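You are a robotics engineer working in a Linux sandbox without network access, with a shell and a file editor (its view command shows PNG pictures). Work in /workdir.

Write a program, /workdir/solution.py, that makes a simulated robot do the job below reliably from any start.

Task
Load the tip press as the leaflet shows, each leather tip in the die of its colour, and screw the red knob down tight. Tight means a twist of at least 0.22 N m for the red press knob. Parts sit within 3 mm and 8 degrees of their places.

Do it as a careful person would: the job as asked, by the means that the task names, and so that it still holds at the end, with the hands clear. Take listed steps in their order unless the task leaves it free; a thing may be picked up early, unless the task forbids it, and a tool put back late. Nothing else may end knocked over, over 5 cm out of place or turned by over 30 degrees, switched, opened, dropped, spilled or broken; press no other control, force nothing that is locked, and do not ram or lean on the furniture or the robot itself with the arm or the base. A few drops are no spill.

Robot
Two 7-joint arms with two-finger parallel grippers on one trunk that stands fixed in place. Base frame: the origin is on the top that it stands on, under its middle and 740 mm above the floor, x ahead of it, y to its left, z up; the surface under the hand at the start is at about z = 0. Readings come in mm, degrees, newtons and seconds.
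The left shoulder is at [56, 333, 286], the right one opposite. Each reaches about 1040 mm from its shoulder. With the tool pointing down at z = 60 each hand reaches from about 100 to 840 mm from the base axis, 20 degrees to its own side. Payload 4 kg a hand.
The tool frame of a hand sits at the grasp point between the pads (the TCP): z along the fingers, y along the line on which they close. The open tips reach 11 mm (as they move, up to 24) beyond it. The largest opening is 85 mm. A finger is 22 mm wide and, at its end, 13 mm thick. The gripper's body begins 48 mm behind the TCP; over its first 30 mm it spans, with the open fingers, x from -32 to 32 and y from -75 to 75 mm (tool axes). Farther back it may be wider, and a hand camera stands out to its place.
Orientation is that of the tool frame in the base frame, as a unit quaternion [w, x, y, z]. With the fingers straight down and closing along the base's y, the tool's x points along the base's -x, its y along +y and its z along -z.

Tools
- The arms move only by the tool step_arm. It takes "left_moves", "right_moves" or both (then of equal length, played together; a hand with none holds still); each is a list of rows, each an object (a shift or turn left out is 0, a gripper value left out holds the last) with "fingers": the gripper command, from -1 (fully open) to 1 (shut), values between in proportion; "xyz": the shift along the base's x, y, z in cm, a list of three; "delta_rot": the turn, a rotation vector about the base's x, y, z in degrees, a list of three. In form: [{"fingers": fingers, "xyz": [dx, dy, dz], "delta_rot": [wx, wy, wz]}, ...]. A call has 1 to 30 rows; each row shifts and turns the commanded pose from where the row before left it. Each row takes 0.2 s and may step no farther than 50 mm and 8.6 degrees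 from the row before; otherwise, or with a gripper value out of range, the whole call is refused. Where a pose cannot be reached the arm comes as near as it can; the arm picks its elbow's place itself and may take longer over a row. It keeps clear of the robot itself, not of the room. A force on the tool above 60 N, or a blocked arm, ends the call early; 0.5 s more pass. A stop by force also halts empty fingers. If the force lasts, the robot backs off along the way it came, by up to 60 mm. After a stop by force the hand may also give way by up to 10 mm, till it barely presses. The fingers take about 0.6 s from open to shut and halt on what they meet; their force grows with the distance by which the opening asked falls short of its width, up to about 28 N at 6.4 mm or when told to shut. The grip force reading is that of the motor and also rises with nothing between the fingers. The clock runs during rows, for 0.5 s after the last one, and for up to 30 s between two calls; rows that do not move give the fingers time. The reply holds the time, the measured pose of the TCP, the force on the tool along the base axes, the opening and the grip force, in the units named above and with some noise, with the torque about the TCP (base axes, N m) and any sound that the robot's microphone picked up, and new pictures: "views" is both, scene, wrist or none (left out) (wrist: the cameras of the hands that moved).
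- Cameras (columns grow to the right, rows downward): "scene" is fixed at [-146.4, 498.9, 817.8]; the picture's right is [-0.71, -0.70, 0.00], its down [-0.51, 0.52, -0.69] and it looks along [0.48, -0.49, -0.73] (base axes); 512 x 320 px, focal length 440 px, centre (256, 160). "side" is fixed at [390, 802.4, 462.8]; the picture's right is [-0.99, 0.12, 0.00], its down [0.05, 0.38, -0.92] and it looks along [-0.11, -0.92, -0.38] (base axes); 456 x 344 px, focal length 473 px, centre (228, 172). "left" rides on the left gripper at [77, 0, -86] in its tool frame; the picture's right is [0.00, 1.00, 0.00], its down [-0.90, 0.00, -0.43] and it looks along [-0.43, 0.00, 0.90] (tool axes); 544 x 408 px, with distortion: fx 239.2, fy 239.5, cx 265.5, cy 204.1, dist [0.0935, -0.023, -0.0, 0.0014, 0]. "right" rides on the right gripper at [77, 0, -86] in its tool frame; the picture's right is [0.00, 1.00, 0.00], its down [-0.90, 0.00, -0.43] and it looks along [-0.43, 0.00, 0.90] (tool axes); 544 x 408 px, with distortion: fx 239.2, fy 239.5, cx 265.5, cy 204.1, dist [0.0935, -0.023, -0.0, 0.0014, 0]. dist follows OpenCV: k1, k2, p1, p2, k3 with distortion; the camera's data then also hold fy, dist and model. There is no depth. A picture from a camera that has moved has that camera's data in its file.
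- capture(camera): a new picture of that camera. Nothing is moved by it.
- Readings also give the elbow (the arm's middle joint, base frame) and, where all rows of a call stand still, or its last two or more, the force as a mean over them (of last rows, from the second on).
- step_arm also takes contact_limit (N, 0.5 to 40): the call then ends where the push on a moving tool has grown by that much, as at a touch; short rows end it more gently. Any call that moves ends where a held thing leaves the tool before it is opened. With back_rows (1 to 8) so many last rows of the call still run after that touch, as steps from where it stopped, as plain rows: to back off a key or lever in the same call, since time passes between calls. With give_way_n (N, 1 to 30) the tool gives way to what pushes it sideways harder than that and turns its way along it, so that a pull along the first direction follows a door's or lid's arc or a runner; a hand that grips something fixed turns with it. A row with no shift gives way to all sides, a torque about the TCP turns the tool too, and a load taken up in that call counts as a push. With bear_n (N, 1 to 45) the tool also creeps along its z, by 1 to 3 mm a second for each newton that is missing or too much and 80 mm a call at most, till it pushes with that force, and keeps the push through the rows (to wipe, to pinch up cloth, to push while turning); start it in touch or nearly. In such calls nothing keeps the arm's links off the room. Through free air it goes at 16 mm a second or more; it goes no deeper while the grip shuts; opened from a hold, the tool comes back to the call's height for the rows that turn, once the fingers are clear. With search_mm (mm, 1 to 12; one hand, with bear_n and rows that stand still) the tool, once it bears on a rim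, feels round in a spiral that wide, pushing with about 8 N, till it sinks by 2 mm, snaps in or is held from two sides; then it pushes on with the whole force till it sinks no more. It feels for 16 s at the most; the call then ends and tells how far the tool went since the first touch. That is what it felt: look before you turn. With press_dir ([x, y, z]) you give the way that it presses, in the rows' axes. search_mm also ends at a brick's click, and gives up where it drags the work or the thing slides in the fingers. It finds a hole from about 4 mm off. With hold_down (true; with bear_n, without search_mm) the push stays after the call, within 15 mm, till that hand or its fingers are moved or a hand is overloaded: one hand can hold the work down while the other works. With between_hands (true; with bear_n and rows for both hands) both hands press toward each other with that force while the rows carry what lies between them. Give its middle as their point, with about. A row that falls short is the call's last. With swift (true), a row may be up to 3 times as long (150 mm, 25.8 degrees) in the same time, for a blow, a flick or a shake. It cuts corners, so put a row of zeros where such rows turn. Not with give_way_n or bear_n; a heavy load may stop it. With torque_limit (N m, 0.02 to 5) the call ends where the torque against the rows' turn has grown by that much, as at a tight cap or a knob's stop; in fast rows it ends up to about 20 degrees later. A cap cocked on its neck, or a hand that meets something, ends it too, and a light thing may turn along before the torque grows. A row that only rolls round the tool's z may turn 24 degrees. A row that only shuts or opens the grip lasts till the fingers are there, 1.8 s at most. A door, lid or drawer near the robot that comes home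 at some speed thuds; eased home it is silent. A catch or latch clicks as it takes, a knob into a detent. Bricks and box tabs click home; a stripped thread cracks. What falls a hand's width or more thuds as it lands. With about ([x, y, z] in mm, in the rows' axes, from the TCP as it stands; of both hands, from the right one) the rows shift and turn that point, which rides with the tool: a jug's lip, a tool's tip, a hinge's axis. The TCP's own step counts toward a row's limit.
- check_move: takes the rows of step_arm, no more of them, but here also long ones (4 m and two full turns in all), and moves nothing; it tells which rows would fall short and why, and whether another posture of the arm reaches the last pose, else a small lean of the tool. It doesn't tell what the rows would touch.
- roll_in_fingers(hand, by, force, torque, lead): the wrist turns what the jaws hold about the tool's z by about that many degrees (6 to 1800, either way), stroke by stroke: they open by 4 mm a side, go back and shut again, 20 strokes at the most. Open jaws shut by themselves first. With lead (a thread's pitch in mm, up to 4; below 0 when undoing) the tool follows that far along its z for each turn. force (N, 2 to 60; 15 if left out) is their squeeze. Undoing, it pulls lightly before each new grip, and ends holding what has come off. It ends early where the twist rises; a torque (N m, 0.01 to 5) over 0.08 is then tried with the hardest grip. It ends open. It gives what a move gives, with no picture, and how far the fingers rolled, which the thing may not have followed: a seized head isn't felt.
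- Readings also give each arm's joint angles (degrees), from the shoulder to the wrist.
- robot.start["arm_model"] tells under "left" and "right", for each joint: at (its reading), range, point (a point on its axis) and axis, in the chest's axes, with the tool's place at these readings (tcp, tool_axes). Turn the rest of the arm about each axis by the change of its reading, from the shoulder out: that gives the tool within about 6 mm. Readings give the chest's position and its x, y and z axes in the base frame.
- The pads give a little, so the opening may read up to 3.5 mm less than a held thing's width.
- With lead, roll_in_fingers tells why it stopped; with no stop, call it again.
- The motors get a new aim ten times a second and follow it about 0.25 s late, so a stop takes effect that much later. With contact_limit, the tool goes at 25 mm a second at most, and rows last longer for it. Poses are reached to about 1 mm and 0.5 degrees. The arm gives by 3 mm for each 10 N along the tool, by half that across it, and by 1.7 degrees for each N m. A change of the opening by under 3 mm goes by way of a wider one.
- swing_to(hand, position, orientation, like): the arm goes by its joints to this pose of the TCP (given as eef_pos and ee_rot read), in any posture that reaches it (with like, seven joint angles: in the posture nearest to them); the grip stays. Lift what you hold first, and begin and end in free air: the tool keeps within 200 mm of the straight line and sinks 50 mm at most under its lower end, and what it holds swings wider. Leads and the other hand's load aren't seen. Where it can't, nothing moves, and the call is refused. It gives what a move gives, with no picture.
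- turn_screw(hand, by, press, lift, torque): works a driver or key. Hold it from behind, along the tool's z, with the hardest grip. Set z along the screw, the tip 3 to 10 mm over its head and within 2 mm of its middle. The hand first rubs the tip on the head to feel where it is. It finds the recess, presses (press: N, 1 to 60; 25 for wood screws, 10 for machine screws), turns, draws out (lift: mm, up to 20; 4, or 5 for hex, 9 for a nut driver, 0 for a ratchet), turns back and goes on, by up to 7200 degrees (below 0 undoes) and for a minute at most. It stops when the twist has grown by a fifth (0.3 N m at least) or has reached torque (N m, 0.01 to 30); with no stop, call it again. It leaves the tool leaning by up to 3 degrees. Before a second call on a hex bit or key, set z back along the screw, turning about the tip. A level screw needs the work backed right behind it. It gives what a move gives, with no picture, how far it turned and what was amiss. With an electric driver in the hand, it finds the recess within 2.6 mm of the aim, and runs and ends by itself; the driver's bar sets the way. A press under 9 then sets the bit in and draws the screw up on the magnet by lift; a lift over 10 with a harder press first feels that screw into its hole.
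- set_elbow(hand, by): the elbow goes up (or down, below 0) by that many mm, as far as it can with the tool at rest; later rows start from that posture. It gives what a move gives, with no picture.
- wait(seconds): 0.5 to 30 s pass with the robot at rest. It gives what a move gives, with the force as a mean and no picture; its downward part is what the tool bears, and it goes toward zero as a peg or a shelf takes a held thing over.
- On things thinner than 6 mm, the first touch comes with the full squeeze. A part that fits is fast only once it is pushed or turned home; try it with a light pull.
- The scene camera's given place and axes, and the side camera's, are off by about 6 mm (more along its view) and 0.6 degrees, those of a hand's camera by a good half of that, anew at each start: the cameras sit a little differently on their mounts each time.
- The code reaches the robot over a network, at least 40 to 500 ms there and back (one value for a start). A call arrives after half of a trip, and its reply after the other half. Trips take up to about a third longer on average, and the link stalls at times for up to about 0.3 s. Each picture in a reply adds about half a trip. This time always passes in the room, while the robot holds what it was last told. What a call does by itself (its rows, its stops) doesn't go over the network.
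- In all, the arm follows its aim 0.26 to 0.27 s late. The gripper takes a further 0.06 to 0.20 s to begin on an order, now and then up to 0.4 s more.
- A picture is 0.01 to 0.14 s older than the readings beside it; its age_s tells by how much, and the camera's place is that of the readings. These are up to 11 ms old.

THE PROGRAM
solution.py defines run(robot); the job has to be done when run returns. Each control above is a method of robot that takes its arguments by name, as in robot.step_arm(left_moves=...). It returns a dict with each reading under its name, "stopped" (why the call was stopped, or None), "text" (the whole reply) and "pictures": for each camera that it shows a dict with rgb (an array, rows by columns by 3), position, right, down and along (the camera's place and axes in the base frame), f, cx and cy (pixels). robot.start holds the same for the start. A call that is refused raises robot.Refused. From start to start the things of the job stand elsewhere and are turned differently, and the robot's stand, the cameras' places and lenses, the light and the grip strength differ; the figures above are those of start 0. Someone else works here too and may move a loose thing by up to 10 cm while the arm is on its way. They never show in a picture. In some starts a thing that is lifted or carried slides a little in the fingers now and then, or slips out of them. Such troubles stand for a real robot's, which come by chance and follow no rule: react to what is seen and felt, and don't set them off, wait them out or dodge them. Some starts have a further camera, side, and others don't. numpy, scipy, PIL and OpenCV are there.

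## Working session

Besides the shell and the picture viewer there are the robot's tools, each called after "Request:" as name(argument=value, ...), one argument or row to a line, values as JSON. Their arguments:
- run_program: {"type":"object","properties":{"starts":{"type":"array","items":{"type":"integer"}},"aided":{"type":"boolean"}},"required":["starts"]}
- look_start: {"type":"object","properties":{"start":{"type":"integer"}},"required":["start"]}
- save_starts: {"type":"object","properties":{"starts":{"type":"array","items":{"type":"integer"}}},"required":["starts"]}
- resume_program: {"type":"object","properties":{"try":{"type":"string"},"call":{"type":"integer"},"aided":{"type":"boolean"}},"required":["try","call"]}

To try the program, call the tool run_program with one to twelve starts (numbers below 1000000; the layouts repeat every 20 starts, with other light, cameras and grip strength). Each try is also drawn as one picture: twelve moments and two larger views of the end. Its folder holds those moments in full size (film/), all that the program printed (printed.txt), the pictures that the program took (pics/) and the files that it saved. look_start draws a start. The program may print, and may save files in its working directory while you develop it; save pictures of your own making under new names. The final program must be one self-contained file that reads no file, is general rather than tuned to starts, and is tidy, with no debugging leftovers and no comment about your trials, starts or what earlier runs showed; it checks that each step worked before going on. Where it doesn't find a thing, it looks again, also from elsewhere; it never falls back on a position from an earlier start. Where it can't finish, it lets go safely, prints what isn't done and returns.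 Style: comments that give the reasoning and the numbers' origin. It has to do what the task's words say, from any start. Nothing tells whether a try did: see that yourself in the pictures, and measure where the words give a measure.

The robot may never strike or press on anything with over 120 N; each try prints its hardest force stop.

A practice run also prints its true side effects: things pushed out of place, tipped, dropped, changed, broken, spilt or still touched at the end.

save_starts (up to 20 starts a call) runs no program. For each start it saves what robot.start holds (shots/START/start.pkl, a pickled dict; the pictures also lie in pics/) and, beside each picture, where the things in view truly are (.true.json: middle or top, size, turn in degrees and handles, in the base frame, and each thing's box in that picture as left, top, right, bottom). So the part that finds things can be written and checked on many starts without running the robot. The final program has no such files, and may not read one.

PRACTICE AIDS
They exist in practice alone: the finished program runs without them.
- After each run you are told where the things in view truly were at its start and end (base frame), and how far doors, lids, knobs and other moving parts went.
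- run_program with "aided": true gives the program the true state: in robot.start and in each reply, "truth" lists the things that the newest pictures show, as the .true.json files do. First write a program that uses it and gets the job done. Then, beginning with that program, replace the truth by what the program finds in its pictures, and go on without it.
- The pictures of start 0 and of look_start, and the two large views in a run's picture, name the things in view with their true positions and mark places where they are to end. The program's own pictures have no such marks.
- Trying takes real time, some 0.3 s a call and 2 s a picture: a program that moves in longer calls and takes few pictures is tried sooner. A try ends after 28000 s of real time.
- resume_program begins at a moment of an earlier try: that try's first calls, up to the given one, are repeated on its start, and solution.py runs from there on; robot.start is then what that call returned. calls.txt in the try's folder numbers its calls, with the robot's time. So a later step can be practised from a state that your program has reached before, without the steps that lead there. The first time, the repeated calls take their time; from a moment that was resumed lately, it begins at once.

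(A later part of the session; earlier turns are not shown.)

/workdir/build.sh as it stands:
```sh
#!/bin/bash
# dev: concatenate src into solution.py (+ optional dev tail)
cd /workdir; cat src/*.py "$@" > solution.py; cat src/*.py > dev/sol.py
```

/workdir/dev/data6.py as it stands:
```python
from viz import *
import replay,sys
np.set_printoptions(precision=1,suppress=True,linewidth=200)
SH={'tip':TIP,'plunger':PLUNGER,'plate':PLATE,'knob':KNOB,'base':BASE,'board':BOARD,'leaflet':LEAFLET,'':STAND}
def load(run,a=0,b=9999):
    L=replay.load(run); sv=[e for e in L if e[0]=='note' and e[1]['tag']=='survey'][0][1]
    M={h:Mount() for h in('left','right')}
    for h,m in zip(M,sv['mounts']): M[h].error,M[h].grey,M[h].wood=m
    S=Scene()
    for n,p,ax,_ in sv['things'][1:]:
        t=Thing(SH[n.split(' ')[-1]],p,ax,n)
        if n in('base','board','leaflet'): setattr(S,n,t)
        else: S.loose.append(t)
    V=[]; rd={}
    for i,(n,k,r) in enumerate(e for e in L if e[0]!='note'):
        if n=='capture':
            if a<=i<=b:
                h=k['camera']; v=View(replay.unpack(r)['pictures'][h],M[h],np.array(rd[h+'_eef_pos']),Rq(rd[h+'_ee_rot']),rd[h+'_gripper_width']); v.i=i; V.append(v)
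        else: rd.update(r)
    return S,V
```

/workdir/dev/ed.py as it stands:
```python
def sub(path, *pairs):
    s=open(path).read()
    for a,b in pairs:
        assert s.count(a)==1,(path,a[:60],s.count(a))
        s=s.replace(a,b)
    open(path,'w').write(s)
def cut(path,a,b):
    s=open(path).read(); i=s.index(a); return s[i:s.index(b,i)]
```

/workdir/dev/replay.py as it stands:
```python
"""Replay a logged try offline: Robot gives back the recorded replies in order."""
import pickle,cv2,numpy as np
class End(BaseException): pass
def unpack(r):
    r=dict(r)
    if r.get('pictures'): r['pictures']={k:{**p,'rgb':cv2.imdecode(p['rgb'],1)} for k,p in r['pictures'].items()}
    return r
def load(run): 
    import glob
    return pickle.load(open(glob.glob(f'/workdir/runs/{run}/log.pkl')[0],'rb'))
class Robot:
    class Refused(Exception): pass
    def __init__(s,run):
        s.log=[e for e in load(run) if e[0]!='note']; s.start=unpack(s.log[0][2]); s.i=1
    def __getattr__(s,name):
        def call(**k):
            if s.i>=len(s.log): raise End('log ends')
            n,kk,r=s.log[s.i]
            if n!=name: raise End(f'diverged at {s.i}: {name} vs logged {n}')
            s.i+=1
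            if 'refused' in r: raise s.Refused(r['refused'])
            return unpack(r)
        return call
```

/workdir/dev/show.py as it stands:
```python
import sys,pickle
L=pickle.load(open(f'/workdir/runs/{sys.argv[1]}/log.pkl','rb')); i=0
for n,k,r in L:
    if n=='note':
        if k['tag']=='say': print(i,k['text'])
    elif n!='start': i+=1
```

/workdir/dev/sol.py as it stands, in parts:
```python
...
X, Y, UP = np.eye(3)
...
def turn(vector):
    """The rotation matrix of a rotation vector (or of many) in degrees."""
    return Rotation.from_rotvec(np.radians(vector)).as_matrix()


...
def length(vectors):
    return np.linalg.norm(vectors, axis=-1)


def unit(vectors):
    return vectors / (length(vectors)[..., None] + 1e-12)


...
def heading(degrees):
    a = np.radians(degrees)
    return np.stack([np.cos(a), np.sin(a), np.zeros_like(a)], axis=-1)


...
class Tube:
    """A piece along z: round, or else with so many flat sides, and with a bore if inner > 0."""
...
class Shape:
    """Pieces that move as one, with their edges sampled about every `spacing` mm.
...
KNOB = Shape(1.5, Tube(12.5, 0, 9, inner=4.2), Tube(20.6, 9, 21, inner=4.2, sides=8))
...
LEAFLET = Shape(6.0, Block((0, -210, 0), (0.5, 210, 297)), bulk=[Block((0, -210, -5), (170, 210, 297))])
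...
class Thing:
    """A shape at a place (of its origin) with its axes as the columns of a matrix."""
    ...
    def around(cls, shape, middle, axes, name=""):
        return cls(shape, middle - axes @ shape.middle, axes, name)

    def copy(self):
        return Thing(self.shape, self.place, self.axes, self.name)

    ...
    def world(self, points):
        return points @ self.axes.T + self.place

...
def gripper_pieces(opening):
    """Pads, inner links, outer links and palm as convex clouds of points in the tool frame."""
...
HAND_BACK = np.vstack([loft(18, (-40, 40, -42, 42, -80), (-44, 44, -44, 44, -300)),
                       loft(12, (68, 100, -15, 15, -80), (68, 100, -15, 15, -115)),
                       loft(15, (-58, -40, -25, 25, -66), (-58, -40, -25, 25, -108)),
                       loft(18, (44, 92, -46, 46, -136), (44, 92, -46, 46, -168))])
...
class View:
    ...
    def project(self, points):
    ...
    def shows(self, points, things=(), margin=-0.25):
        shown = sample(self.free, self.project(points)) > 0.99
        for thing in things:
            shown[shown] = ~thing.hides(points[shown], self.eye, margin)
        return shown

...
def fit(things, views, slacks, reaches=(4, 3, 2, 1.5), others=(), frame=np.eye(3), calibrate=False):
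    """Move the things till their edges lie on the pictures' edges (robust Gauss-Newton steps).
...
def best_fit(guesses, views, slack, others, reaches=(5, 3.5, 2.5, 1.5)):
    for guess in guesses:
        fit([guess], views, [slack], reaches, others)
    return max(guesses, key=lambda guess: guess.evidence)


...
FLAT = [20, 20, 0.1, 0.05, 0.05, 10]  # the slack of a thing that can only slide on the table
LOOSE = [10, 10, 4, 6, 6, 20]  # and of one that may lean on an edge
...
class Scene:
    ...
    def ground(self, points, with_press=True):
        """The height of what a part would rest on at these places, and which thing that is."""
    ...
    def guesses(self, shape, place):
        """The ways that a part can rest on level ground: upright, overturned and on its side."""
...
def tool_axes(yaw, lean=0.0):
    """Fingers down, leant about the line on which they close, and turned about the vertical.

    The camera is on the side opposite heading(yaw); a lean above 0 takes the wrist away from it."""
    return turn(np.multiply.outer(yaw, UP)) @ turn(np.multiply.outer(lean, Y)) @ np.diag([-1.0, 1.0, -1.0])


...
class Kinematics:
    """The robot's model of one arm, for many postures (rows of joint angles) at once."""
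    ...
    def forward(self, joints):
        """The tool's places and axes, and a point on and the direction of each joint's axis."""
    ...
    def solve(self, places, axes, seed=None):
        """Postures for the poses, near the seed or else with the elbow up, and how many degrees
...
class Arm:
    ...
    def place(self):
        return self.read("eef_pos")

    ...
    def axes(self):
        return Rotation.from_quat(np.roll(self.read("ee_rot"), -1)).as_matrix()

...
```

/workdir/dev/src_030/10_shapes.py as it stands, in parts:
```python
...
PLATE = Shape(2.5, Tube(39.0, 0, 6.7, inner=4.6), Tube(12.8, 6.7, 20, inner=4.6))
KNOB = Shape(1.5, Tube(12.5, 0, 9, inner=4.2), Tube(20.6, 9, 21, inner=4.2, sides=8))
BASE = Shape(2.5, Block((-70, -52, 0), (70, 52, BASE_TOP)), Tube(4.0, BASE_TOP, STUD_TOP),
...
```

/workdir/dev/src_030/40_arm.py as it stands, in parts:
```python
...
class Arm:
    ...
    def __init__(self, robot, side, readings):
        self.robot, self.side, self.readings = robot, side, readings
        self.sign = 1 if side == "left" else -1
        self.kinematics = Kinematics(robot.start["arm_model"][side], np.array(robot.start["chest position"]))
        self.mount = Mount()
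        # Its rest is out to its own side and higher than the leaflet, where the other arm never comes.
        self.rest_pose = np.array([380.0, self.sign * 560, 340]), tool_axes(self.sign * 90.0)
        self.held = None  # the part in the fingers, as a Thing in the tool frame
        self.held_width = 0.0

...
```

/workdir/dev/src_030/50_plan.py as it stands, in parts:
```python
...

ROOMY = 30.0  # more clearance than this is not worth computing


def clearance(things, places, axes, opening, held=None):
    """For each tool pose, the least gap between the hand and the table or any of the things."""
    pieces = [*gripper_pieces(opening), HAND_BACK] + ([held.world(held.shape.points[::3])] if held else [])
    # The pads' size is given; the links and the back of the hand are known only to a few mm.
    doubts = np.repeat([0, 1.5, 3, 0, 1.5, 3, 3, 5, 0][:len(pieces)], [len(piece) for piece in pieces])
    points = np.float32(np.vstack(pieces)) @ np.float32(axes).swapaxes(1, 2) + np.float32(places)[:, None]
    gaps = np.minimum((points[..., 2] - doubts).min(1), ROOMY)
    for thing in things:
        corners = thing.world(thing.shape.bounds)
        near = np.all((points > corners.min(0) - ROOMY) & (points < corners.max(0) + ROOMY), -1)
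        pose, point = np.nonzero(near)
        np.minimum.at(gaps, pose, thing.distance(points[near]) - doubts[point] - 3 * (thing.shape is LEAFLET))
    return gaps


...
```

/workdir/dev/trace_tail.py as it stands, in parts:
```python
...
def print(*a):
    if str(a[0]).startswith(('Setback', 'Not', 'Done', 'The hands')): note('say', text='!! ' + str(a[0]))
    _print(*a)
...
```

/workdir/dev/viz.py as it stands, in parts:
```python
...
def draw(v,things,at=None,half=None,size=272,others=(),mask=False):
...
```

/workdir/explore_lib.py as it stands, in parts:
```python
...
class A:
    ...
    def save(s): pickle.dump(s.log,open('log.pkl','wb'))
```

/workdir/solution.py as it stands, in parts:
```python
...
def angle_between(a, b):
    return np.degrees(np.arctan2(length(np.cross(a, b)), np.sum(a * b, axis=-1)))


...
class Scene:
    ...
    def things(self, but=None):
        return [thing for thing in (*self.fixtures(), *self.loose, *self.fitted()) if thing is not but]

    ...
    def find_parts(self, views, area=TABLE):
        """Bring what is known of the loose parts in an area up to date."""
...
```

View /workdir/runs/033_start201/film/11_4966s.png

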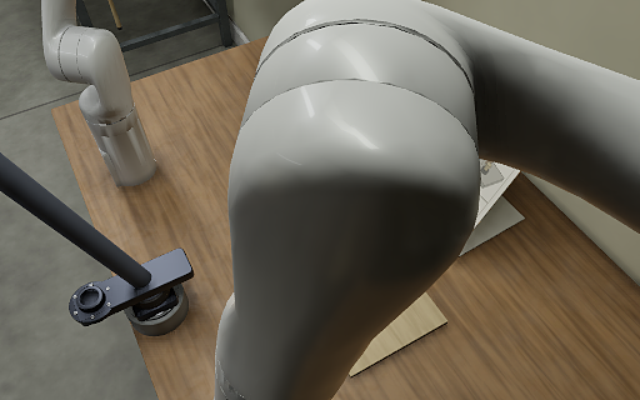

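```bash
cd /workdir/dev; echo "PP=$PYTHONPATH"; python3 - <<'E'
from data6 import *
L=[e for e in replay.load('033_start201') if e[0]!='note']
st=replay.unpack(L[0][2]); 
for k,p in st['pictures'].items(): print(k,p['position'],p['along'],p['rgb'].shape)
cam=np.array(st['pictures']['side']['position'])
S,V=load('033_start201',1500,2200)
U=[v for v in V if v.shows(cam[None])[0] and (cam-v.eye)@v.axes[:,2]>20]
print([(v.i,round(length(v.eye-cam))) for v in U])
ims=[cv2.resize(st['pictures']['scene']['rgb'],(544,408)),cv2.resize(st['pictures']['side']['rgb'],(544,408))]
for v in sorted(U,key=lambda v:length(v.eye-cam))[:2]:
    im=v.picture['rgb'].copy(); cv2.circle(im,tuple(np.round(v.project(cam)).astype(int).tolist()),6,(0,255,0),1); ims.append(im)
save(ims,2)
E
```

```text
scene [  45.1 -508.7  853.6] [ 0.3  0.5 -0.8] (320, 512, 3)
right [ 373.7 -303.5  362.3] [ 0.4  0.  -0.9] (408, 544, 3)
left [288.9  88.7 444.4] [ 0.4 -0.  -0.9] (408, 544, 3)
side [415.5 676.1 488.9] [-0.2 -0.9 -0.5] (344, 456, 3)
[]
```

```bash
cd /workdir/dev; python3 - <<'E'
from viz import *
import glob
ims=[]
for f in sorted(glob.glob('../shots/*/start.pkl'),key=lambda s:int(s.split('/')[2])):
    s=pickle.load(open(f,'rb')); P=s['pictures']
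    for a,p in P.items():
        for b in('scene','side'):
            if a!=b and b in P:
                d=np.array(P[b]['position'])-p['position']; z=d@p['along']
                if z>50:
                    u=p['cx']+p['f']*(d@p['right'])/z; v=p['cy']+p['f']*(d@p['down'])/z
                    h,w=p['rgb'].shape[:2]
                    if -30<u<w+30 and -60<v<h+30:
                        print(f,a,'sees',b,round(u),round(v),round(z)); im=p['rgb'].copy(); cv2.circle(im,(int(u),int(v)),12,(0,255,0),1); ims.append(cv2.resize(im,(456,320)))
print(len(ims))
if ims: save(ims[:6],3)
E
```

```text
../shots/6/start.pkl side sees scene 249 -8 1571
../shots/13/start.pkl scene sees side 315 -33 1382
../shots/13/start.pkl side sees scene 228 -30 1405
../shots/17/start.pkl side sees scene 33 12 973
4
```

View /workdir/pics/a.png

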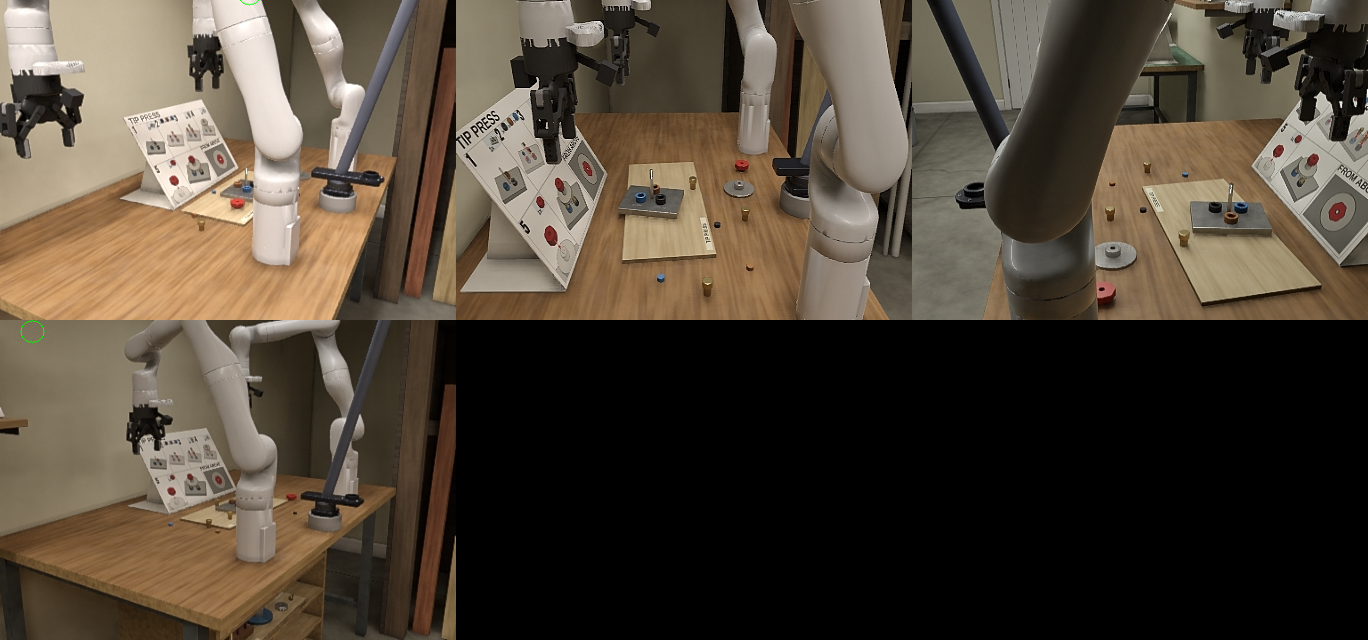

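```bash
cd /workdir/dev; cat > t43.py <<'E'
from viz import *
import glob,replay
np.set_printoptions(precision=0,suppress=True,linewidth=200)
out=[]
for f in sorted(glob.glob('../runs/0[23]*/log.pkl')):
    try: L=[e for e in pickle.load(open(f,'rb')) if e[0]!='note']
    except Exception as e: continue
    if L[0][0]!='start': continue
    st=L[0][2]
    if 'arm_model' not in st: continue
    for h in('left','right'):
        K=Kinematics(st['arm_model'][h],np.array(st['chest position']))
        idx=[i for i,e in enumerate(L) if h+'_joint angles' in e[2]]
        J=np.array([L[i][2][h+'_joint angles'] for i in idx])
        tcp,ax,pts,_=K.forward(J)
        chain=[pts[:,1],pts[:,3],pts[:,5],tcp-60*ax[:,:,2]]
        for c in('scene','side'):
            if c not in st['pictures']: continue
            p=np.array(st['pictures'][c]['position']); D=[]
            for a,b in zip(chain,chain[1:]):
                t=np.clip(((p-a)*(b-a)).sum(1)/((b-a)**2).sum(1),0,1); D.append(length(a+t[:,None]*(b-a)-p))
            D=np.array(D); k,i=np.unravel_index(D.argmin(),D.shape)
            out.append((D.min(),f.split('/')[2],h,c,p,['upper','fore','hand'][k],idx[i],(L[idx[i]][2].get('stopped') or '')[:70]))
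for o in sorted(out,key=lambda o:o[0])[:22]: print(round(o[0]),*o[1:])
E
python3 t43.py
```

```text
47 033_start201 left side [416. 676. 489.] hand 2176 stopped in row 26 (left hand): the arm was blocked (hand on something 
74 027_start141 left scene [366. 634. 596.] hand 118 
81 026_start121 left scene [367. 532. 735.] fore 114 
84 026_start128 left side [360. 644. 474.] hand 5 
88 026_start132 left scene [329. 617. 706.] fore 3 
99 027_start136 right scene [ 464. -512.  675.] fore 5 
109 031_start183 right scene [ 435. -656.  668.] fore 5 
125 025_start115 left scene [290. 649. 605.] hand 94 
126 031_start189 left scene [ 43. 382. 806.] upper 8 
130 020_start6 right scene [ 523. -534.  699.] fore 529 
131 023_start11 right scene [ 424. -686.  396.] hand 827 
132 020_start11 right scene [ 424. -686.  396.] hand 121 
139 023_start14 left scene [360. 649. 756.] fore 555 
140 033_start209 left scene [-36. 434. 754.] upper 3 
141 026_start130 left scene [362. 523. 798.] fore 5 
149 033_start213 right side [  98. -750.  397.] fore 442 
155 026_start127 right side [ 344. -704.  350.] hand 123 
156 027_start142 left scene [174. 600. 579.] fore 361 
156 028_start160 right scene [ 491. -660.  700.] fore 102 
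158 027_start135 left side [289. 691. 471.] hand 21 
158 028_start165 right scene [ 523. -610.  700.] fore 538 
159 024_start18 right side [ 476. -688.  433.] hand 118 
```

```bash
cd /workdir/dev; python3 - <<'E'
from viz import *
np.set_printoptions(precision=0,suppress=True,linewidth=200)
p=pickle.load(open('../shots/17/start.pkl','rb'))['pictures']['side']
def ray(p,u,v): return np.array(p['along'])+np.array(p['right'])*(u-p['cx'])/p['f']+np.array(p['down'])*(v-p['cy'])/p['f']
o=np.array(p['position']); s=p['rgb'].shape[0]/320
for u,v in((0,220),(100,198)): r=ray(p,u,v*s); print('table back edge',o-r*o[2]/r[2])
r=ray(p,27,103*s)
for x in(400,500,600,700,800): print(o+r*(x-o[0])/r[0])
import replay
L=[e for e in replay.load('033_start201') if e[0]!='note']
st=replay.unpack(L[0][2])
ims=[cv2.resize(st['pictures']['scene']['rgb'],(544,408)),cv2.resize(st['pictures']['side']['rgb'],(544,408))]
for i in(2167,2173): ims.append(replay.unpack(L[i][2])['pictures']['left']['rgb'])
save(ims,2)
E
```

```text
table back edge [723. 609.   0.]
table back edge [653. 303.   0.]
[400. 707. 378.]
[500. 639. 367.]
[600. 571. 357.]
[700. 503. 346.]
[800. 434. 336.]
```

View /workdir/pics/a.png

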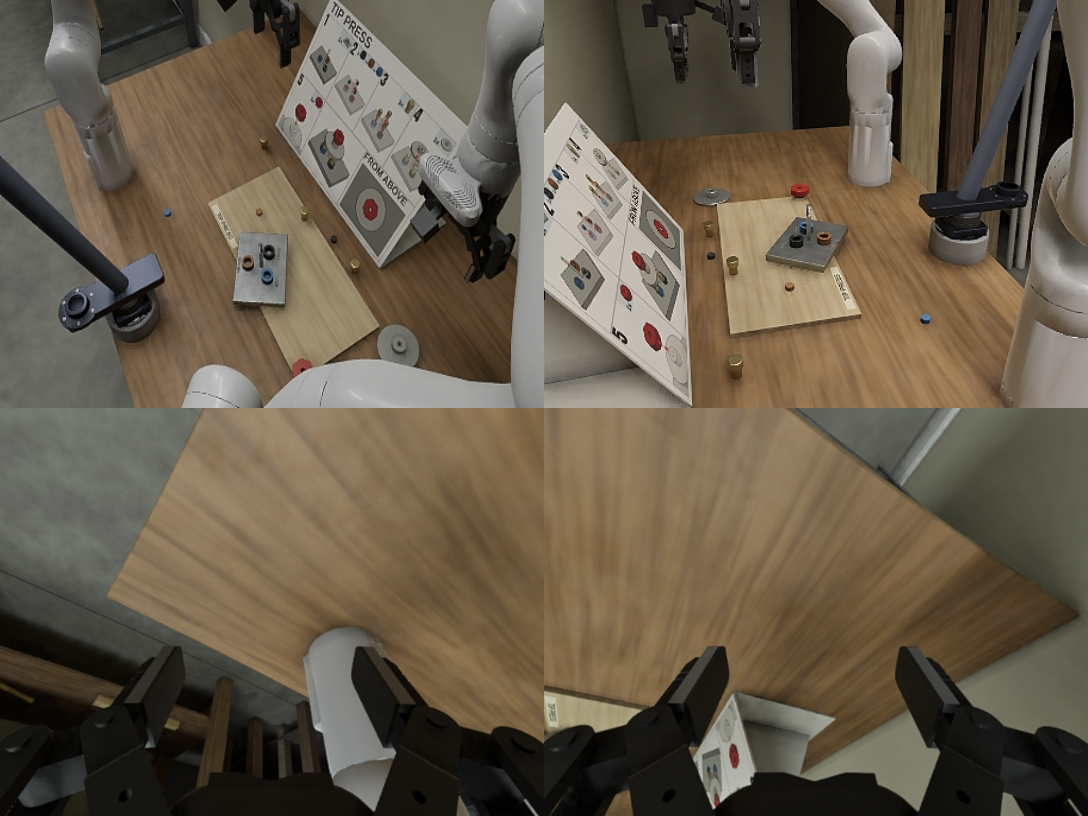

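```bash
cd /workdir/dev; python3 - <<'E'
from viz import *
import replay,glob
np.set_printoptions(precision=0,suppress=True,linewidth=200)
def ray(p,u,v):
    if 'dist' in p:
        K=np.array([[p['f'],0,p['cx']],[0,p.get('fy',p['f']),p['cy']],[0,0,1]]); x,y=cv2.undistortPoints(np.float64([[[u,v]]]),K,np.array(p['dist']))[0,0]
    else: x,y=(u-p['cx'])/p['f'],(v-p['cy'])/p['f']
    return np.array(p['along'])+np.array(p['right'])*x+np.array(p['down'])*y
def gnd(p,u,v): o=np.array(p['position']); r=ray(p,u,v); return o-r*o[2]/r[2]
L=[e for e in replay.load('033_start201') if e[0]!='note']
p=replay.unpack(L[2173][2])['pictures']['left']
print('corner',gnd(p,535,208),'back edge',gnd(p,265,335),'side edge',gnd(p,245,2))
p=replay.unpack(L[2167][2])['pictures']['left']; print('front corner',gnd(p,108,187))
ims=[]
for f in sorted(glob.glob('../shots/*/start.pkl'),key=lambda s:int(s.split('/')[2])):
    P=pickle.load(open(f,'rb'))['pictures']
    for c in('side','scene'):
        if c in P and P[c]['along'][1]>0.5 and P[c]['along'][2]>-0.55 or (f.split('/')[2] in('17','6') and c=='side'):
            im=cv2.resize(P[c]['rgb'],(456,330)); cv2.putText(im,f.split('/')[2]+c,(5,320),0,0.7,(0,255,0),2); ims.append(im)
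print(len(ims)); save(ims[:12],3)
E
```

```text
corner [742. 602.   0.] back edge [665. 147.  -0.] side edge [387. 604.   0.]
front corner [-42. 600.   0.]
13
```

View /workdir/pics/a.png

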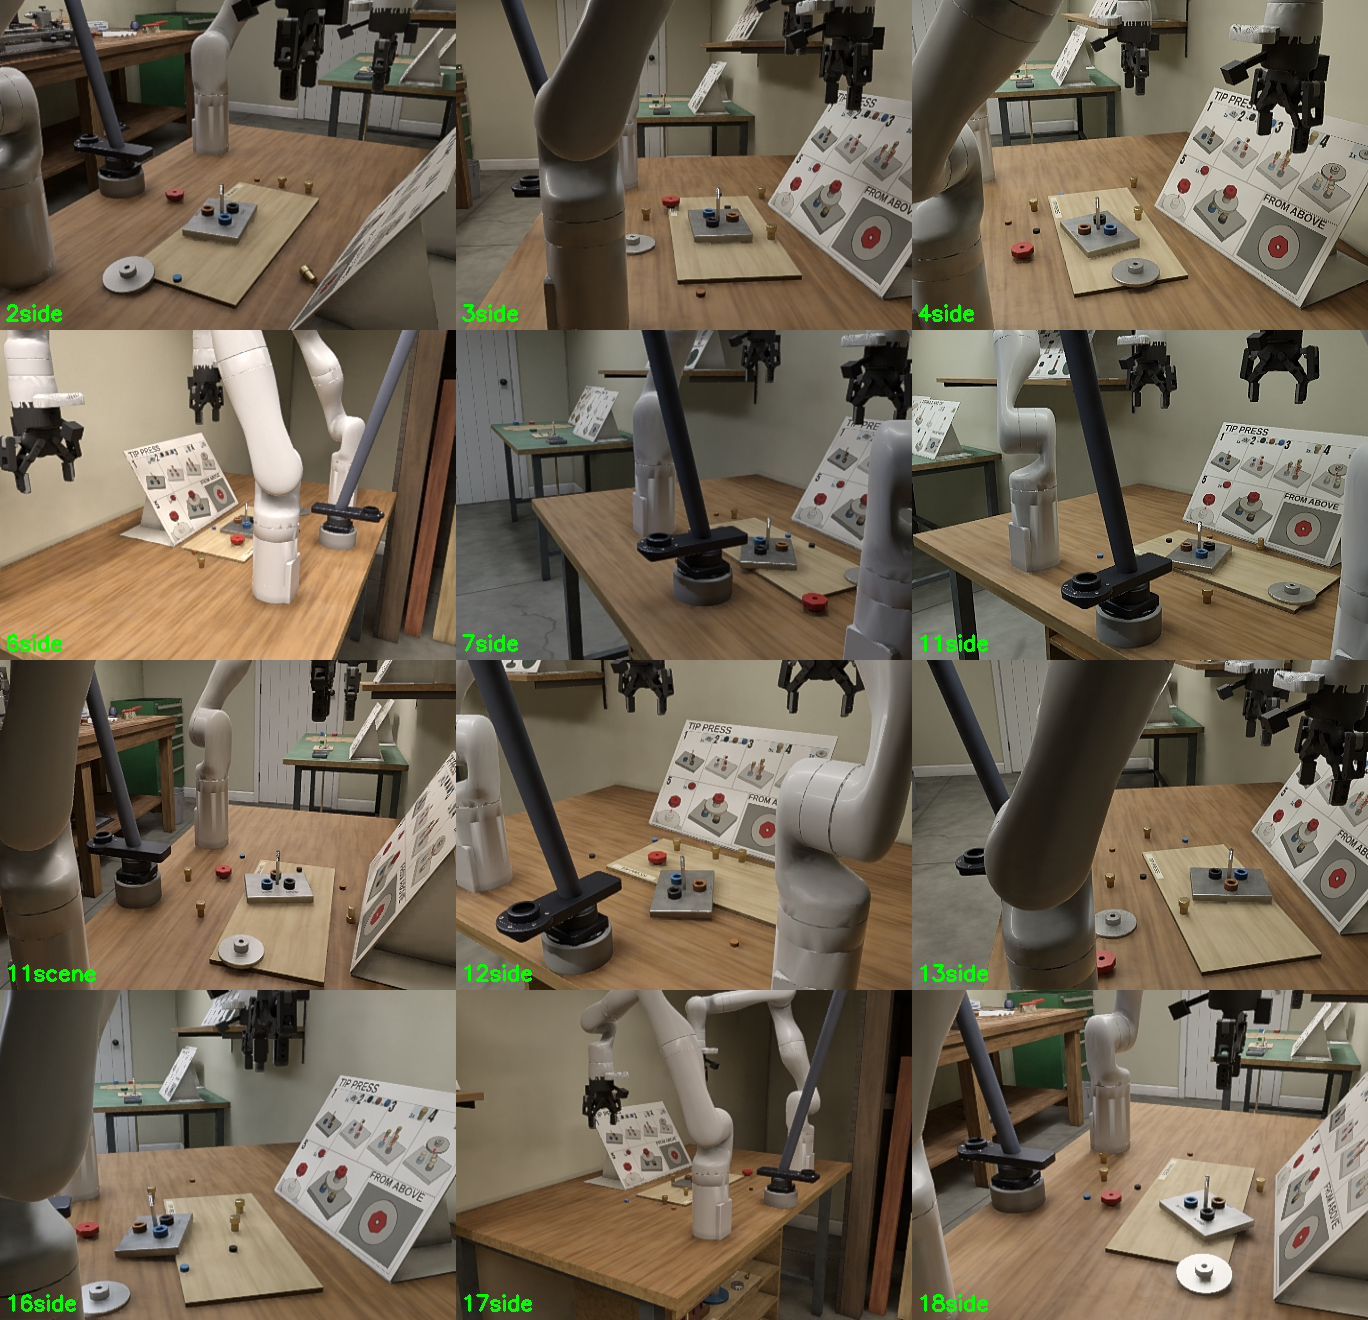

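```bash
cd /workdir/dev; python3 - <<'E'
from viz import *
ims=[]
for n,c,x,y in((11,'side',30,10),(11,'scene',312,0),(12,'side',0,0),(7,'side',170,0),(3,'side',230,0),(4,'side',130,0)):
    p=pickle.load(open(f'../shots/{n}/start.pkl','rb'))['pictures'][c]
    im=cv2.resize(p['rgb'][y:y+90,x:x+200],None,fx=3,fy=3,interpolation=cv2.INTER_CUBIC); im=np.uint8(255*(im/255.)**.7)
    cv2.putText(im,f'{n}{c} {x},{y}',(5,260),0,0.7,(0,255,0),2); ims.append(im)
save(ims,2)
E
```

```text
(no output)
```

View /workdir/pics/a.png

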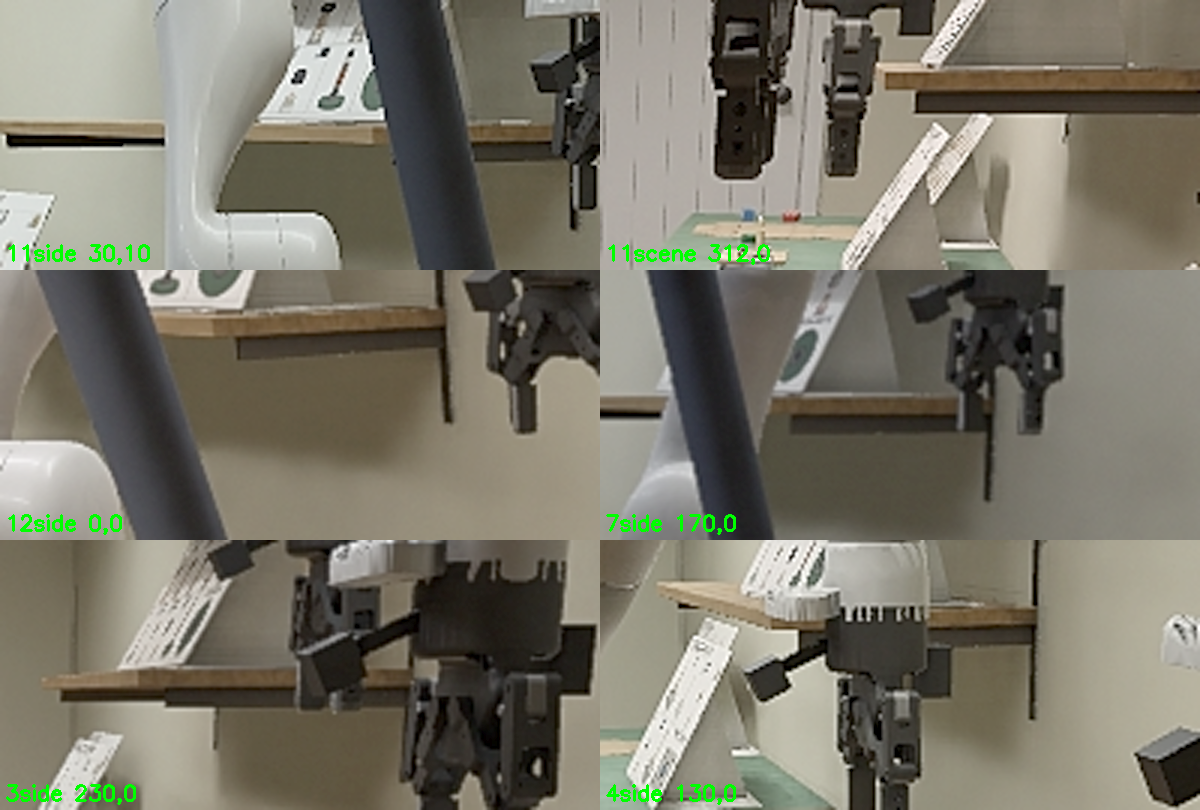

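```bash
cd /workdir/dev; python3 - <<'E'
from viz import *
np.set_printoptions(precision=0,suppress=True,linewidth=200)
def ray(p,u,v): return np.array(p['position']),unit(np.array(p['along'])+np.array(p['right'])*(u-p['cx'])/p['f']+np.array(p['down'])*(v-p['cy'])/p['f'])
P=pickle.load(open('../shots/11/start.pkl','rb'))['pictures']
def tri(a,b):
    t=np.linalg.lstsq(np.c_[a[1],-b[1]],b[0]-a[0],rcond=None)[0]; return a[0]+t[0]*a[1],b[0]+t[1]*b[1]
print(tri(ray(P['side'],155,54),ray(P['scene'],407,26)))
def atz(n,u,v,z):
    o,r=ray(pickle.load(open(f'../shots/{n}/start.pkl','rb'))['pictures']['side'],u,v); return o+r*(z-o[2])/r[2]
for z in(360,370,380): print(z,'12',atz(12,71,18.5,z),atz(12,147,16,z),'4',atz(4,130+175/3,(620-540)/3,z),atz(4,130+435/3,(615-540)/3,z), '3',atz(3,230+140/3,(680-540)/3,z))
E
```

```text
(array([463., 733., 372.]), array([463., 733., 374.]))
360 12 [ 786. 1132.  360.] [1143. 1087.  360.] 4 [477. 706. 360.] [784. 714. 360.] 3 [ 267. -130.  360.]
370 12 [629. 917. 370.] [939. 878. 370.] 4 [443. 540. 370.] [718. 548. 370.] 3 [ 673. 2127.  370.]
380 12 [473. 702. 380.] [734. 670. 380.] 4 [409. 374. 380.] [652. 381. 380.] 3 [1079. 4384.  380.]
```

```bash
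cd /workdir/dev; cat > t44.py <<'E'
from viz import *
import glob,replay
np.set_printoptions(precision=0,suppress=True,linewidth=200)
HP=np.vstack([*gripper_pieces(85),HAND_BACK])[::3]
def links(K,J):
    tcp,ax,pts,_=K.forward(J); s=np.linspace(0,1,12)[:,None,None]
    arm=np.concatenate([(pts[:,1]+s*(pts[:,3]-pts[:,1])).swapaxes(0,1),(pts[:,3]+s*(pts[:,5]-pts[:,3])).swapaxes(0,1)],1)
    return HP@ax.swapaxes(1,2)+tcp[:,None],arm
from scipy.spatial import cKDTree
for f in sorted(glob.glob('../runs/02[67]*/log.pkl')+glob.glob('../runs/030*/log.pkl'),key=lambda f:int(f.split('start')[1].split('/')[0])%20):
    LL=pickle.load(open(f,'rb')); L=[e for e in LL if e[0]!='note']; st=L[0][2]
    sv=[e for e in LL if e[0]=='note' and e[1]['tag']=='survey'][0][1]; lf=[t for t in sv['things'] if t[0]=='leaflet'][0]; lf=Thing(LEAFLET,lf[1],lf[2])
    K={h:Kinematics(st['arm_model'][h],np.array(st['chest position'])) for h in('left','right')}
    mx=0; res={}
    for h,o,sg in(('left','right',-1),('right','left',1)):
        J=np.array([e[2][h+'_joint angles'] for e in L[9:] if h+'_joint angles' in e[2]]); J=J[np.r_[True,np.abs(np.diff(J,axis=0)).max(1)>2]]
        hand,arm=links(K[h],J); mx=max(mx,hand[...,0].max())
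        for rp in((380,560),(310,520)):
            j,_=K[o].solve(np.array([[rp[0],sg*rp[1],340.]]),tool_axes(sg*90.)[None]); oh,oa=links(K[o],j)
            d=min(cKDTree(oh[0]).query(hand.reshape(-1,3)[::2])[0].min(),cKDTree(oa[0]).query(hand.reshape(-1,3)[::2])[0].min()-48,cKDTree(oh[0]).query(arm.reshape(-1,3))[0].min()-48,cKDTree(oa[0]).query(arm.reshape(-1,3))[0].min()-96)
            res[rp]=min(res.get(rp,999),round(d))
    print(f.split('/')[2],'leaflet',lf.place[:2],'top x',lf.world(np.array([[0,-210,297],[0,210,297]]))[:,0],'hand max x',round(mx),'arm gaps',list(res.values()))
E
python3 t44.py
```

```text
026_start120 leaflet [487.  73.] top x [636. 636.] hand max x 601 arm gaps [103, 103]
027_start140 leaflet [487.  73.] top x [635. 636.] hand max x 602 arm gaps [114, 118]
027_start141 leaflet [473.  40.] top x [629. 614.] hand max x 591 arm gaps [43, 40]
026_start121 leaflet [473.  39.] top x [629. 613.] hand max x 576 arm gaps [43, 38]
026_start122 leaflet [ 501. -112.] top x [625. 673.] hand max x 640 arm gaps [58, 65]
027_start142 leaflet [ 501. -113.] top x [625. 673.] hand max x 640 arm gaps [54, 66]
026_start123 leaflet [425. -70.] top x [601. 544.] hand max x 583 arm gaps [66, 72]
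026_start124 leaflet [ 493. -179.] top x [687. 589.] hand max x 569 arm gaps [105, 98]
026_start125 leaflet [373. -30.] top x [516. 529.] hand max x 583 arm gaps [34, 34]
027_start146 leaflet [393.  27.] top x [547. 537.] hand max x 562 arm gaps [38, 34]
026_start127 leaflet [391.  43.] top x [533. 548.] hand max x 558 arm gaps [17, 21]
026_start128 leaflet [435. -91.] top x [593. 574.] hand max x 614 arm gaps [31, 31]
027_start150 leaflet [490.  43.] top x [613. 662.] hand max x 602 arm gaps [62, 56]
026_start130 leaflet [490.  43.] top x [613. 662.] hand max x 604 arm gaps [72, 69]
026_start131 leaflet [474.  86.] top x [600. 645.] hand max x 576 arm gaps [32, 31]
026_start132 leaflet [478.  77.] top x [608. 645.] hand max x 613 arm gaps [82, 82]
027_start133 leaflet [503.  51.] top x [648. 656.] hand max x 622 arm gaps [52, 51]
027_start134 leaflet [404. -17.] top x [557. 550.] hand max x 554 arm gaps [30, 30]
027_start135 leaflet [469. -79.] top x [629. 608.] hand max x 570 arm gaps [69, 65]
027_start136 leaflet [495.  32.] top x [656. 632.] hand max x 600 arm gaps [42, 42]
027_start138 leaflet [469.  60.] top x [630. 606.] hand max x 563 arm gaps [46, 46]
026_start139 leaflet [442.  -7.] top x [629. 548.] hand max x 582 arm gaps [20, 33]
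027_start159 leaflet [442.  -7.] top x [629. 547.] hand max x 583 arm gaps [23, 30]
```

```bash
cd /workdir; PYTHONPATH=$PYTHONPATH:dev python3 - <<'E'
from ed import *
sub('src/40_arm.py',("np.array([380.0, self.sign * 560, 340])","np.array([300.0, self.sign * 510, 340])"))
sub('src/50_plan.py',("ROOMY = 30.0  # more clearance than this is not worth computing\n","""ROOMY = 30.0  # more clearance than this is not worth computing
# The hand cameras look down and miss the room's furniture, so the hands stay short of the wall behind
# the leaflet (x) and out of the corners beyond the table's ends (x, |y|), where shelves hang.
WALL, CORNER = 670.0, (400.0, 610.0)
"""),
('''the least gap between the hand and the table or any of the things."""''','''the least gap between the hand and the table, the room or any of the things."""'''),
("""    gaps = np.minimum((points[..., 2] - doubts).min(1), ROOMY)
""","""    x, y, z = np.moveaxis(points, -1, 0)
    room = np.minimum(WALL - x, np.maximum(CORNER[0] - x, CORNER[1] - np.abs(y)))
    gaps = np.minimum((np.minimum(z, room) - doubts).min(1), ROOMY)
"""))
E
./build.sh; cp dev/good_030.py solution.py; cd dev; python3 show.py 033_start201 | grep -n -i "knob\|SABOT" | head -20 | cut -c1-200; python3 t35.py 033_start201 260 -58 92 35 1340 1500
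```

```text
1:74 survey base [259.5 -53.8  51.1] 0.69 ['plate', 'blue tip', 'knob', 'plunger', 'black tip', 'brown tip', 'plunger', 'plunger']
6:96 SABOTAGE brown tip gap over brown tip [-19.5  11.   33.5]
7:98 !! Setback: sabotage.
27:216 SABOTAGE blue tip gap over blue tip [-16.6   8.4  34.9]
28:218 !! Setback: sabotage.
97:1039 SABOTAGE plunger gap over plunger [-10.8   8.9  74.3]
98:1041 !! Setback: sabotage.
119:1140 SABOTAGE plunger gap over plunger [  1.5 -18.5  73.2]
120:1142 !! Setback: sabotage.
152:1281 located knob [ 236.4 -259.6   19.4] tilt 0 0.74
156:1295 SABOTAGE knob plate over knob [13.7 10.4 96.6]
157:1297 !! Setback: sabotage.
161:1312 seated knob False t 2850.7
162:1367 located knob [210.9  31.1  10.5] tilt 0 0.46
179:1465 seated knob False t 3155.6
180:1465 !! Setback: the knob is not in its seat.
182:1506 seated knob False t 3264.3
183:1671 !! Setback: no knob can be found that a hand could take.
185:1709 seated knob False t 3782.5
186:1740 located knob [269.2 -62.   85.5] tilt 90 0.45
[(1341, [232.0, 56.0, 323.0]), (1358, [224.0, -57.0, 318.0]), (1364, [131.0, -34.0, 202.0]), (1391, [180.0, -55.0, 233.0]), (1465, [335.0, -183.0, 271.0]), (1468, [147.0, -98.0, 326.0]), (1479, [283.0, 44.0, 318.0]), (1494, [279.0, -43.0, 311.0])]
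```

View /workdir/pics/a.png

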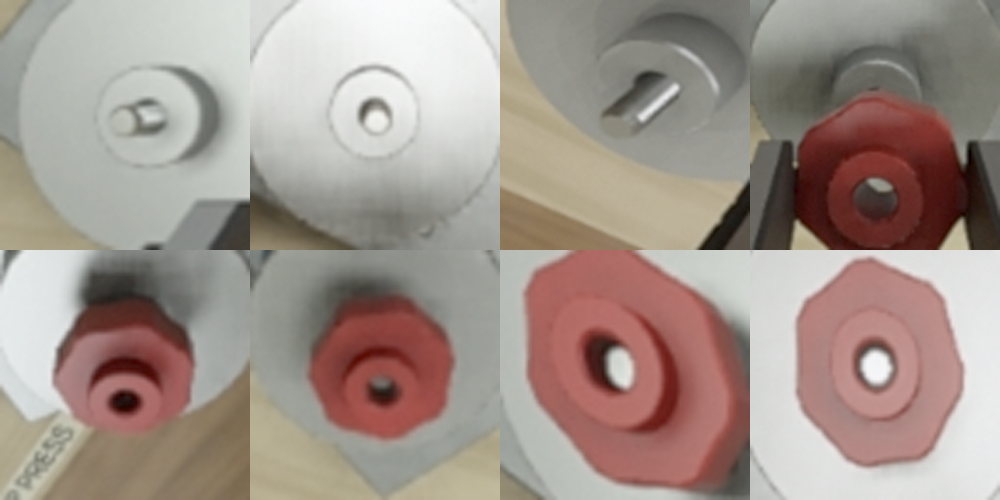

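```bash
cd /workdir/dev; cat > t45.py <<'E'
from data6 import *
S,V=load('033_start201',1313,1510)
p=np.array([260,-58,92.]); U=[v for v in V if v.i>=1460 and v.shows(p[None])[0]]
U=sorted(U,key=lambda v:length(v.eye-p))[:7]; print([(u.i,round(length(u.eye-p))) for u in U])
def mk(r,h,H,R=20.6,b=4.2): return Shape(1.5,Tube(r,0,h,inner=b),Tube(R,h,H,inner=b,sides=8))
def go(sh,U,p,flip=180):
    g=[Thing.around(sh,p+dz*UP,turn(s*UP)@turn(flip*Y)) for s in(0,15,30) for dz in(-3,2)]
    return best_fit(g,U,LOOSE,[],(6,4,3,2,1.5,1.5,1.5))
for r in(9.5,10,10.5,11,12.5):
    print(r,[(h,H,round(go(mk(r,h,H),U,p).support,2)) for h,H in((9,21),(7,21),(11,21),(10,22),(8,20),(8,22),(10,24))])
E
python3 t45.py
```

```text
[(1494, 220), (1497, 229), (1465, 231), (1479, 249), (1482, 260), (1468, 262), (1503, 275)]
9.5 [(9, 21, np.float64(0.66)), (7, 21, np.float64(0.63)), (11, 21, np.float64(0.63)), (10, 22, np.float64(0.65)), (8, 20, np.float64(0.66)), (8, 22, np.float64(0.64)), (10, 24, np.float64(0.64))]
10 [(9, 21, np.float64(0.65)), (7, 21, np.float64(0.63)), (11, 21, np.float64(0.63)), (10, 22, np.float64(0.64)), (8, 20, np.float64(0.65)), (8, 22, np.float64(0.64)), (10, 24, np.float64(0.63))]
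10.5 [(9, 21, np.float64(0.59)), (7, 21, np.float64(0.58)), (11, 21, np.float64(0.58)), (10, 22, np.float64(0.59)), (8, 20, np.float64(0.6)), (8, 22, np.float64(0.58)), (10, 24, np.float64(0.57))]
11 [(9, 21, np.float64(0.53)), (7, 21, np.float64(0.53)), (11, 21, np.float64(0.52)), (10, 22, np.float64(0.53)), (8, 20, np.float64(0.54)), (8, 22, np.float64(0.53)), (10, 24, np.float64(0.51))]
12.5 [(9, 21, np.float64(0.46)), (7, 21, np.float64(0.48)), (11, 21, np.float64(0.48)), (10, 22, np.float64(0.47)), (8, 20, np.float64(0.48)), (8, 22, np.float64(0.48)), (10, 24, np.float64(0.46))]
```

```bash
cd /workdir; PYTHONPATH=$PYTHONPATH:dev python3 - <<'E'
from ed import *
sub('src/10_shapes.py',("KNOB = Shape(1.5, Tube(12.5, 0, 9, inner=4.2)","KNOB = Shape(1.5, Tube(9.7, 0, 9, inner=4.2)"))
E
./build.sh; cp dev/good_030.py solution.py; cd dev; cat t40.py; cat > t46.py <<'E'
from data6 import *
import glob
def test(run,tag='located knob'):
    LL=replay.load(run); i=0; out=[]
    for n,k,r in LL:
        if n=='note':
            if k['tag']=='say' and k['text'].startswith(tag): out.append((i,k['text']))
        elif n!='start': i+=1
    for i,t in out:
        S,V=load(run,i-8,i); V=V[-2:]; p=np.array(t.split('[')[1].split(']')[0].split(),float)
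        S.loose=[]; S.find_parts(V,(p[:2],(135,135)))
        print(run,i,t,'->',[(np.round(k.middle).tolist(),round(angle_between(k.axis,UP)),round(k.support,2)) for k in S.loose if k.name=='knob'])
for f in ['../runs/033_start201/']+sorted(glob.glob('../runs/02[67]*/')+glob.glob('../runs/030*/')):
    if glob.glob(f+'log.pkl'): test(f.split('/')[2])
E
python3 t46.py
```

```text
"""where natural slips happened, relative to the base"""
import pickle,glob,numpy as np,os
for f in sorted(glob.glob('../runs/0[23]*/log.pkl')):
    if os.path.basename(os.path.dirname(f))<'023': continue
    L=pickle.load(open(f,'rb')); side=None; out=[]; base=None
    for n,k,r in L:
        if n=='note':
            if k['tag']=='survey': base=[t for t in k['things'] if t[0]=='base'][0][1]
            if k['tag']=='say':
                t=k['text']
                if t.startswith('located'): name=t.split('[')[0][8:]
                if t.startswith('picked'): side=t.split()[1]; n_calls=0
                if t.startswith(('seated','set aside','SAB','!!')): side=None
        elif side and side+'_gripper_width' in r:
            n_calls+=1
            if r[side+'_gripper_width']<3:
                p=np.array(r[side+'_eef_pos']); out.append(f"{name.split()[-1]} c{n_calls} r{np.hypot(*(p-base)[:2]):.0f} z{p[2]:.0f}"); side=None
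    if out: print(f.split('/')[2][:3],f.split('start')[1][:-8],'; '.join(out))
033_start201 1281 located knob [ 236.4 -259.6   19.4] tilt 0 0.74 -> [([236.0, -260.0, 19.0], 0, np.float64(0.74))]
033_start201 1367 located knob [210.9  31.1  10.5] tilt 0 0.46 -> [([211.0, 31.0, 10.0], 0, np.float64(0.46))]
033_start201 1740 located knob [269.2 -62.   85.5] tilt 90 0.45 -> []
026_start120 416 located knob [ 244.8 -202.    19.2] tilt 0 0.66 -> [([245.0, -202.0, 19.0], 0, np.float64(0.67))]
026_start121 476 located knob [ 237.7 -257.3   19.4] tilt 0 0.75 -> [([237.0, -257.0, 18.0], 1, np.float64(0.78))]
026_start122 644 located knob [135.9   2.2  10.4] tilt 0 0.72 -> [([136.0, 2.0, 10.0], 0, np.float64(0.72))]
026_start123 415 located knob [181.3 126.   18.7] tilt 3 0.73 -> [([181.0, 126.0, 19.0], 3, np.float64(0.73))]
026_start124 412 located knob [ 153.6 -108.5   10.4] tilt 0 0.71 -> [([154.0, -108.0, 10.0], 0, np.float64(0.71))]
026_start125 492 located knob [74.8 99.7 10.3] tilt 0 0.6 -> [([75.0, 100.0, 10.0], 0, np.float64(0.6))]
026_start127 414 located knob [ 129.2 -129.4   10.4] tilt 0 0.69 -> [([129.0, -129.0, 10.0], 0, np.float64(0.69))]
026_start128 514 located knob [ 184.7 -311.7   10.4] tilt 0 0.68 -> [([184.0, -312.0, 10.0], 0, np.float64(0.7))]
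026_start130 437 located knob [ 426.1 -176.6   12.5] tilt 25 0.73 -> [([426.0, -177.0, 13.0], 25, np.float64(0.76))]
026_start131 577 located knob [153.2 138.7  10.4] tilt 0 0.62 -> [([153.0, 139.0, 10.0], 0, np.float64(0.62))]
026_start132 403 located knob [306.2 100.9  19.7] tilt 0 0.65 -> [([306.0, 101.0, 20.0], 0, np.float64(0.67))]
026_start139 589 located knob [ 91.7 -99.1  10.4] tilt 0 0.73 -> [([92.0, -99.0, 10.0], 0, np.float64(0.72))]
027_start133 533 located knob [ 114.4 -185.8   10.4] tilt 0 0.68 -> [([114.0, -186.0, 10.0], 0, np.float64(0.68))]
027_start134 461 located knob [ 223.  -200.1   19. ] tilt 0 0.7 -> [([223.0, -200.0, 19.0], 0, np.float64(0.7))]
027_start135 407 located knob [ 233.4 -308.2   10.4] tilt 0 0.72 -> [([233.0, -308.0, 10.0], 0, np.float64(0.71))]
027_start136 407 located knob [88.6 97.3 10.3] tilt 0 0.63 -> [([89.0, 97.0, 10.0], 0, np.float64(0.63))]
027_start138 499 located knob [169.9  46.4  10.4] tilt 0 0.72 -> [([170.0, 46.0, 10.0], 0, np.float64(0.72))]
027_start140 407 located knob [ 245.5 -199.4   19.2] tilt 0 0.67 -> [([245.0, -199.0, 19.0], 0, np.float64(0.68))]
027_start141 449 located knob [ 237.3 -255.2   18.9] tilt 0 0.71 -> [([237.0, -255.0, 19.0], 0, np.float64(0.7))]
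027_start142 540 located knob [136.    3.3  10.4] tilt 0 0.73 -> [([136.0, 3.0, 10.0], 0, np.float64(0.73))]
027_start146 689 located knob [234.9 156.1  18.9] tilt 0 0.66 -> [([235.0, 156.0, 19.0], 0, np.float64(0.67))]
027_start150 476 located knob [ 425.8 -177.5   14. ] tilt 27 0.81 -> [([426.0, -176.0, 13.0], 26, np.float64(0.8))]
027_start159 480 located knob [ 91.5 -99.4  10.3] tilt 0 0.65 -> [([91.0, -99.0, 10.0], 0, np.float64(0.66))]
```

```bash
cd /workdir/dev; cat > t47.py <<'E'
from data6 import *
S,V=load('033_start201',1313,1375); p=np.array([211,31,10.]); U=[v for v in V if v.i<=1367][-2:]
S.loose=[]; O=S.things(S.board)
print('ground',S.ground(p), S.ground(p+20*heading(np.arange(0,360,45.)))[0])
G=S.guesses(KNOB,p)
for g in G:
    fit([g],U,[FLAT],(9,6,3,1.5),O); print(round(angle_between(g.axis,UP)),g.middle,round(g.support,2),round(g.evidence),round(g.seen))
G2=[Thing.around(KNOB,p,turn(s*UP)@turn(180*Y)) for s in(0,15,30)]
b=best_fit(G2,U,LOOSE,O,(9,6,3,2,1.5,1.5)); print('loose',angle_between(b.axis,UP),b.middle,b.support,b.evidence)
save([draw(v,t,p,35,size=300) for v in U for t in([],[G[0]],[G[3]],[b])],4)
E
python3 t47.py
```

```text
ground (array(0.), array(0)) [8.9 8.9 0.  0.  0.  0.  0.  8.9]
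0 [210.   30.2  10.5] 0.43 51 524
0 [210.2  30.5  10.5] 0.43 50 527
0 [210.1  30.4  10.5] 0.43 53 524
180 [211.8  30.6  10.5] 0.35 11 756
180 [211.9  30.7  10.5] 0.34 2 761
180 [212.1  30.8  10.5] 0.36 22 755
90 [211.4  31.4  19. ] 0.38 28 624
90 [211.6  31.4  19. ] 0.33 -1 569
90 [212.   29.7  19. ] 0.37 18 528
90 [211.1  30.8  19. ] 0.36 13 483
90 [213.7  30.6  19. ] 0.39 27 498
90 [212.5  31.9  19. ] 0.39 27 473
90 [210.8  33.2  19. ] 0.41 44 561
90 [212.  30.  19.] 0.37 22 637
loose 160.19415506068253 [209.7  29.   15.7] 0.6543848577732907 271.3216904052241
```

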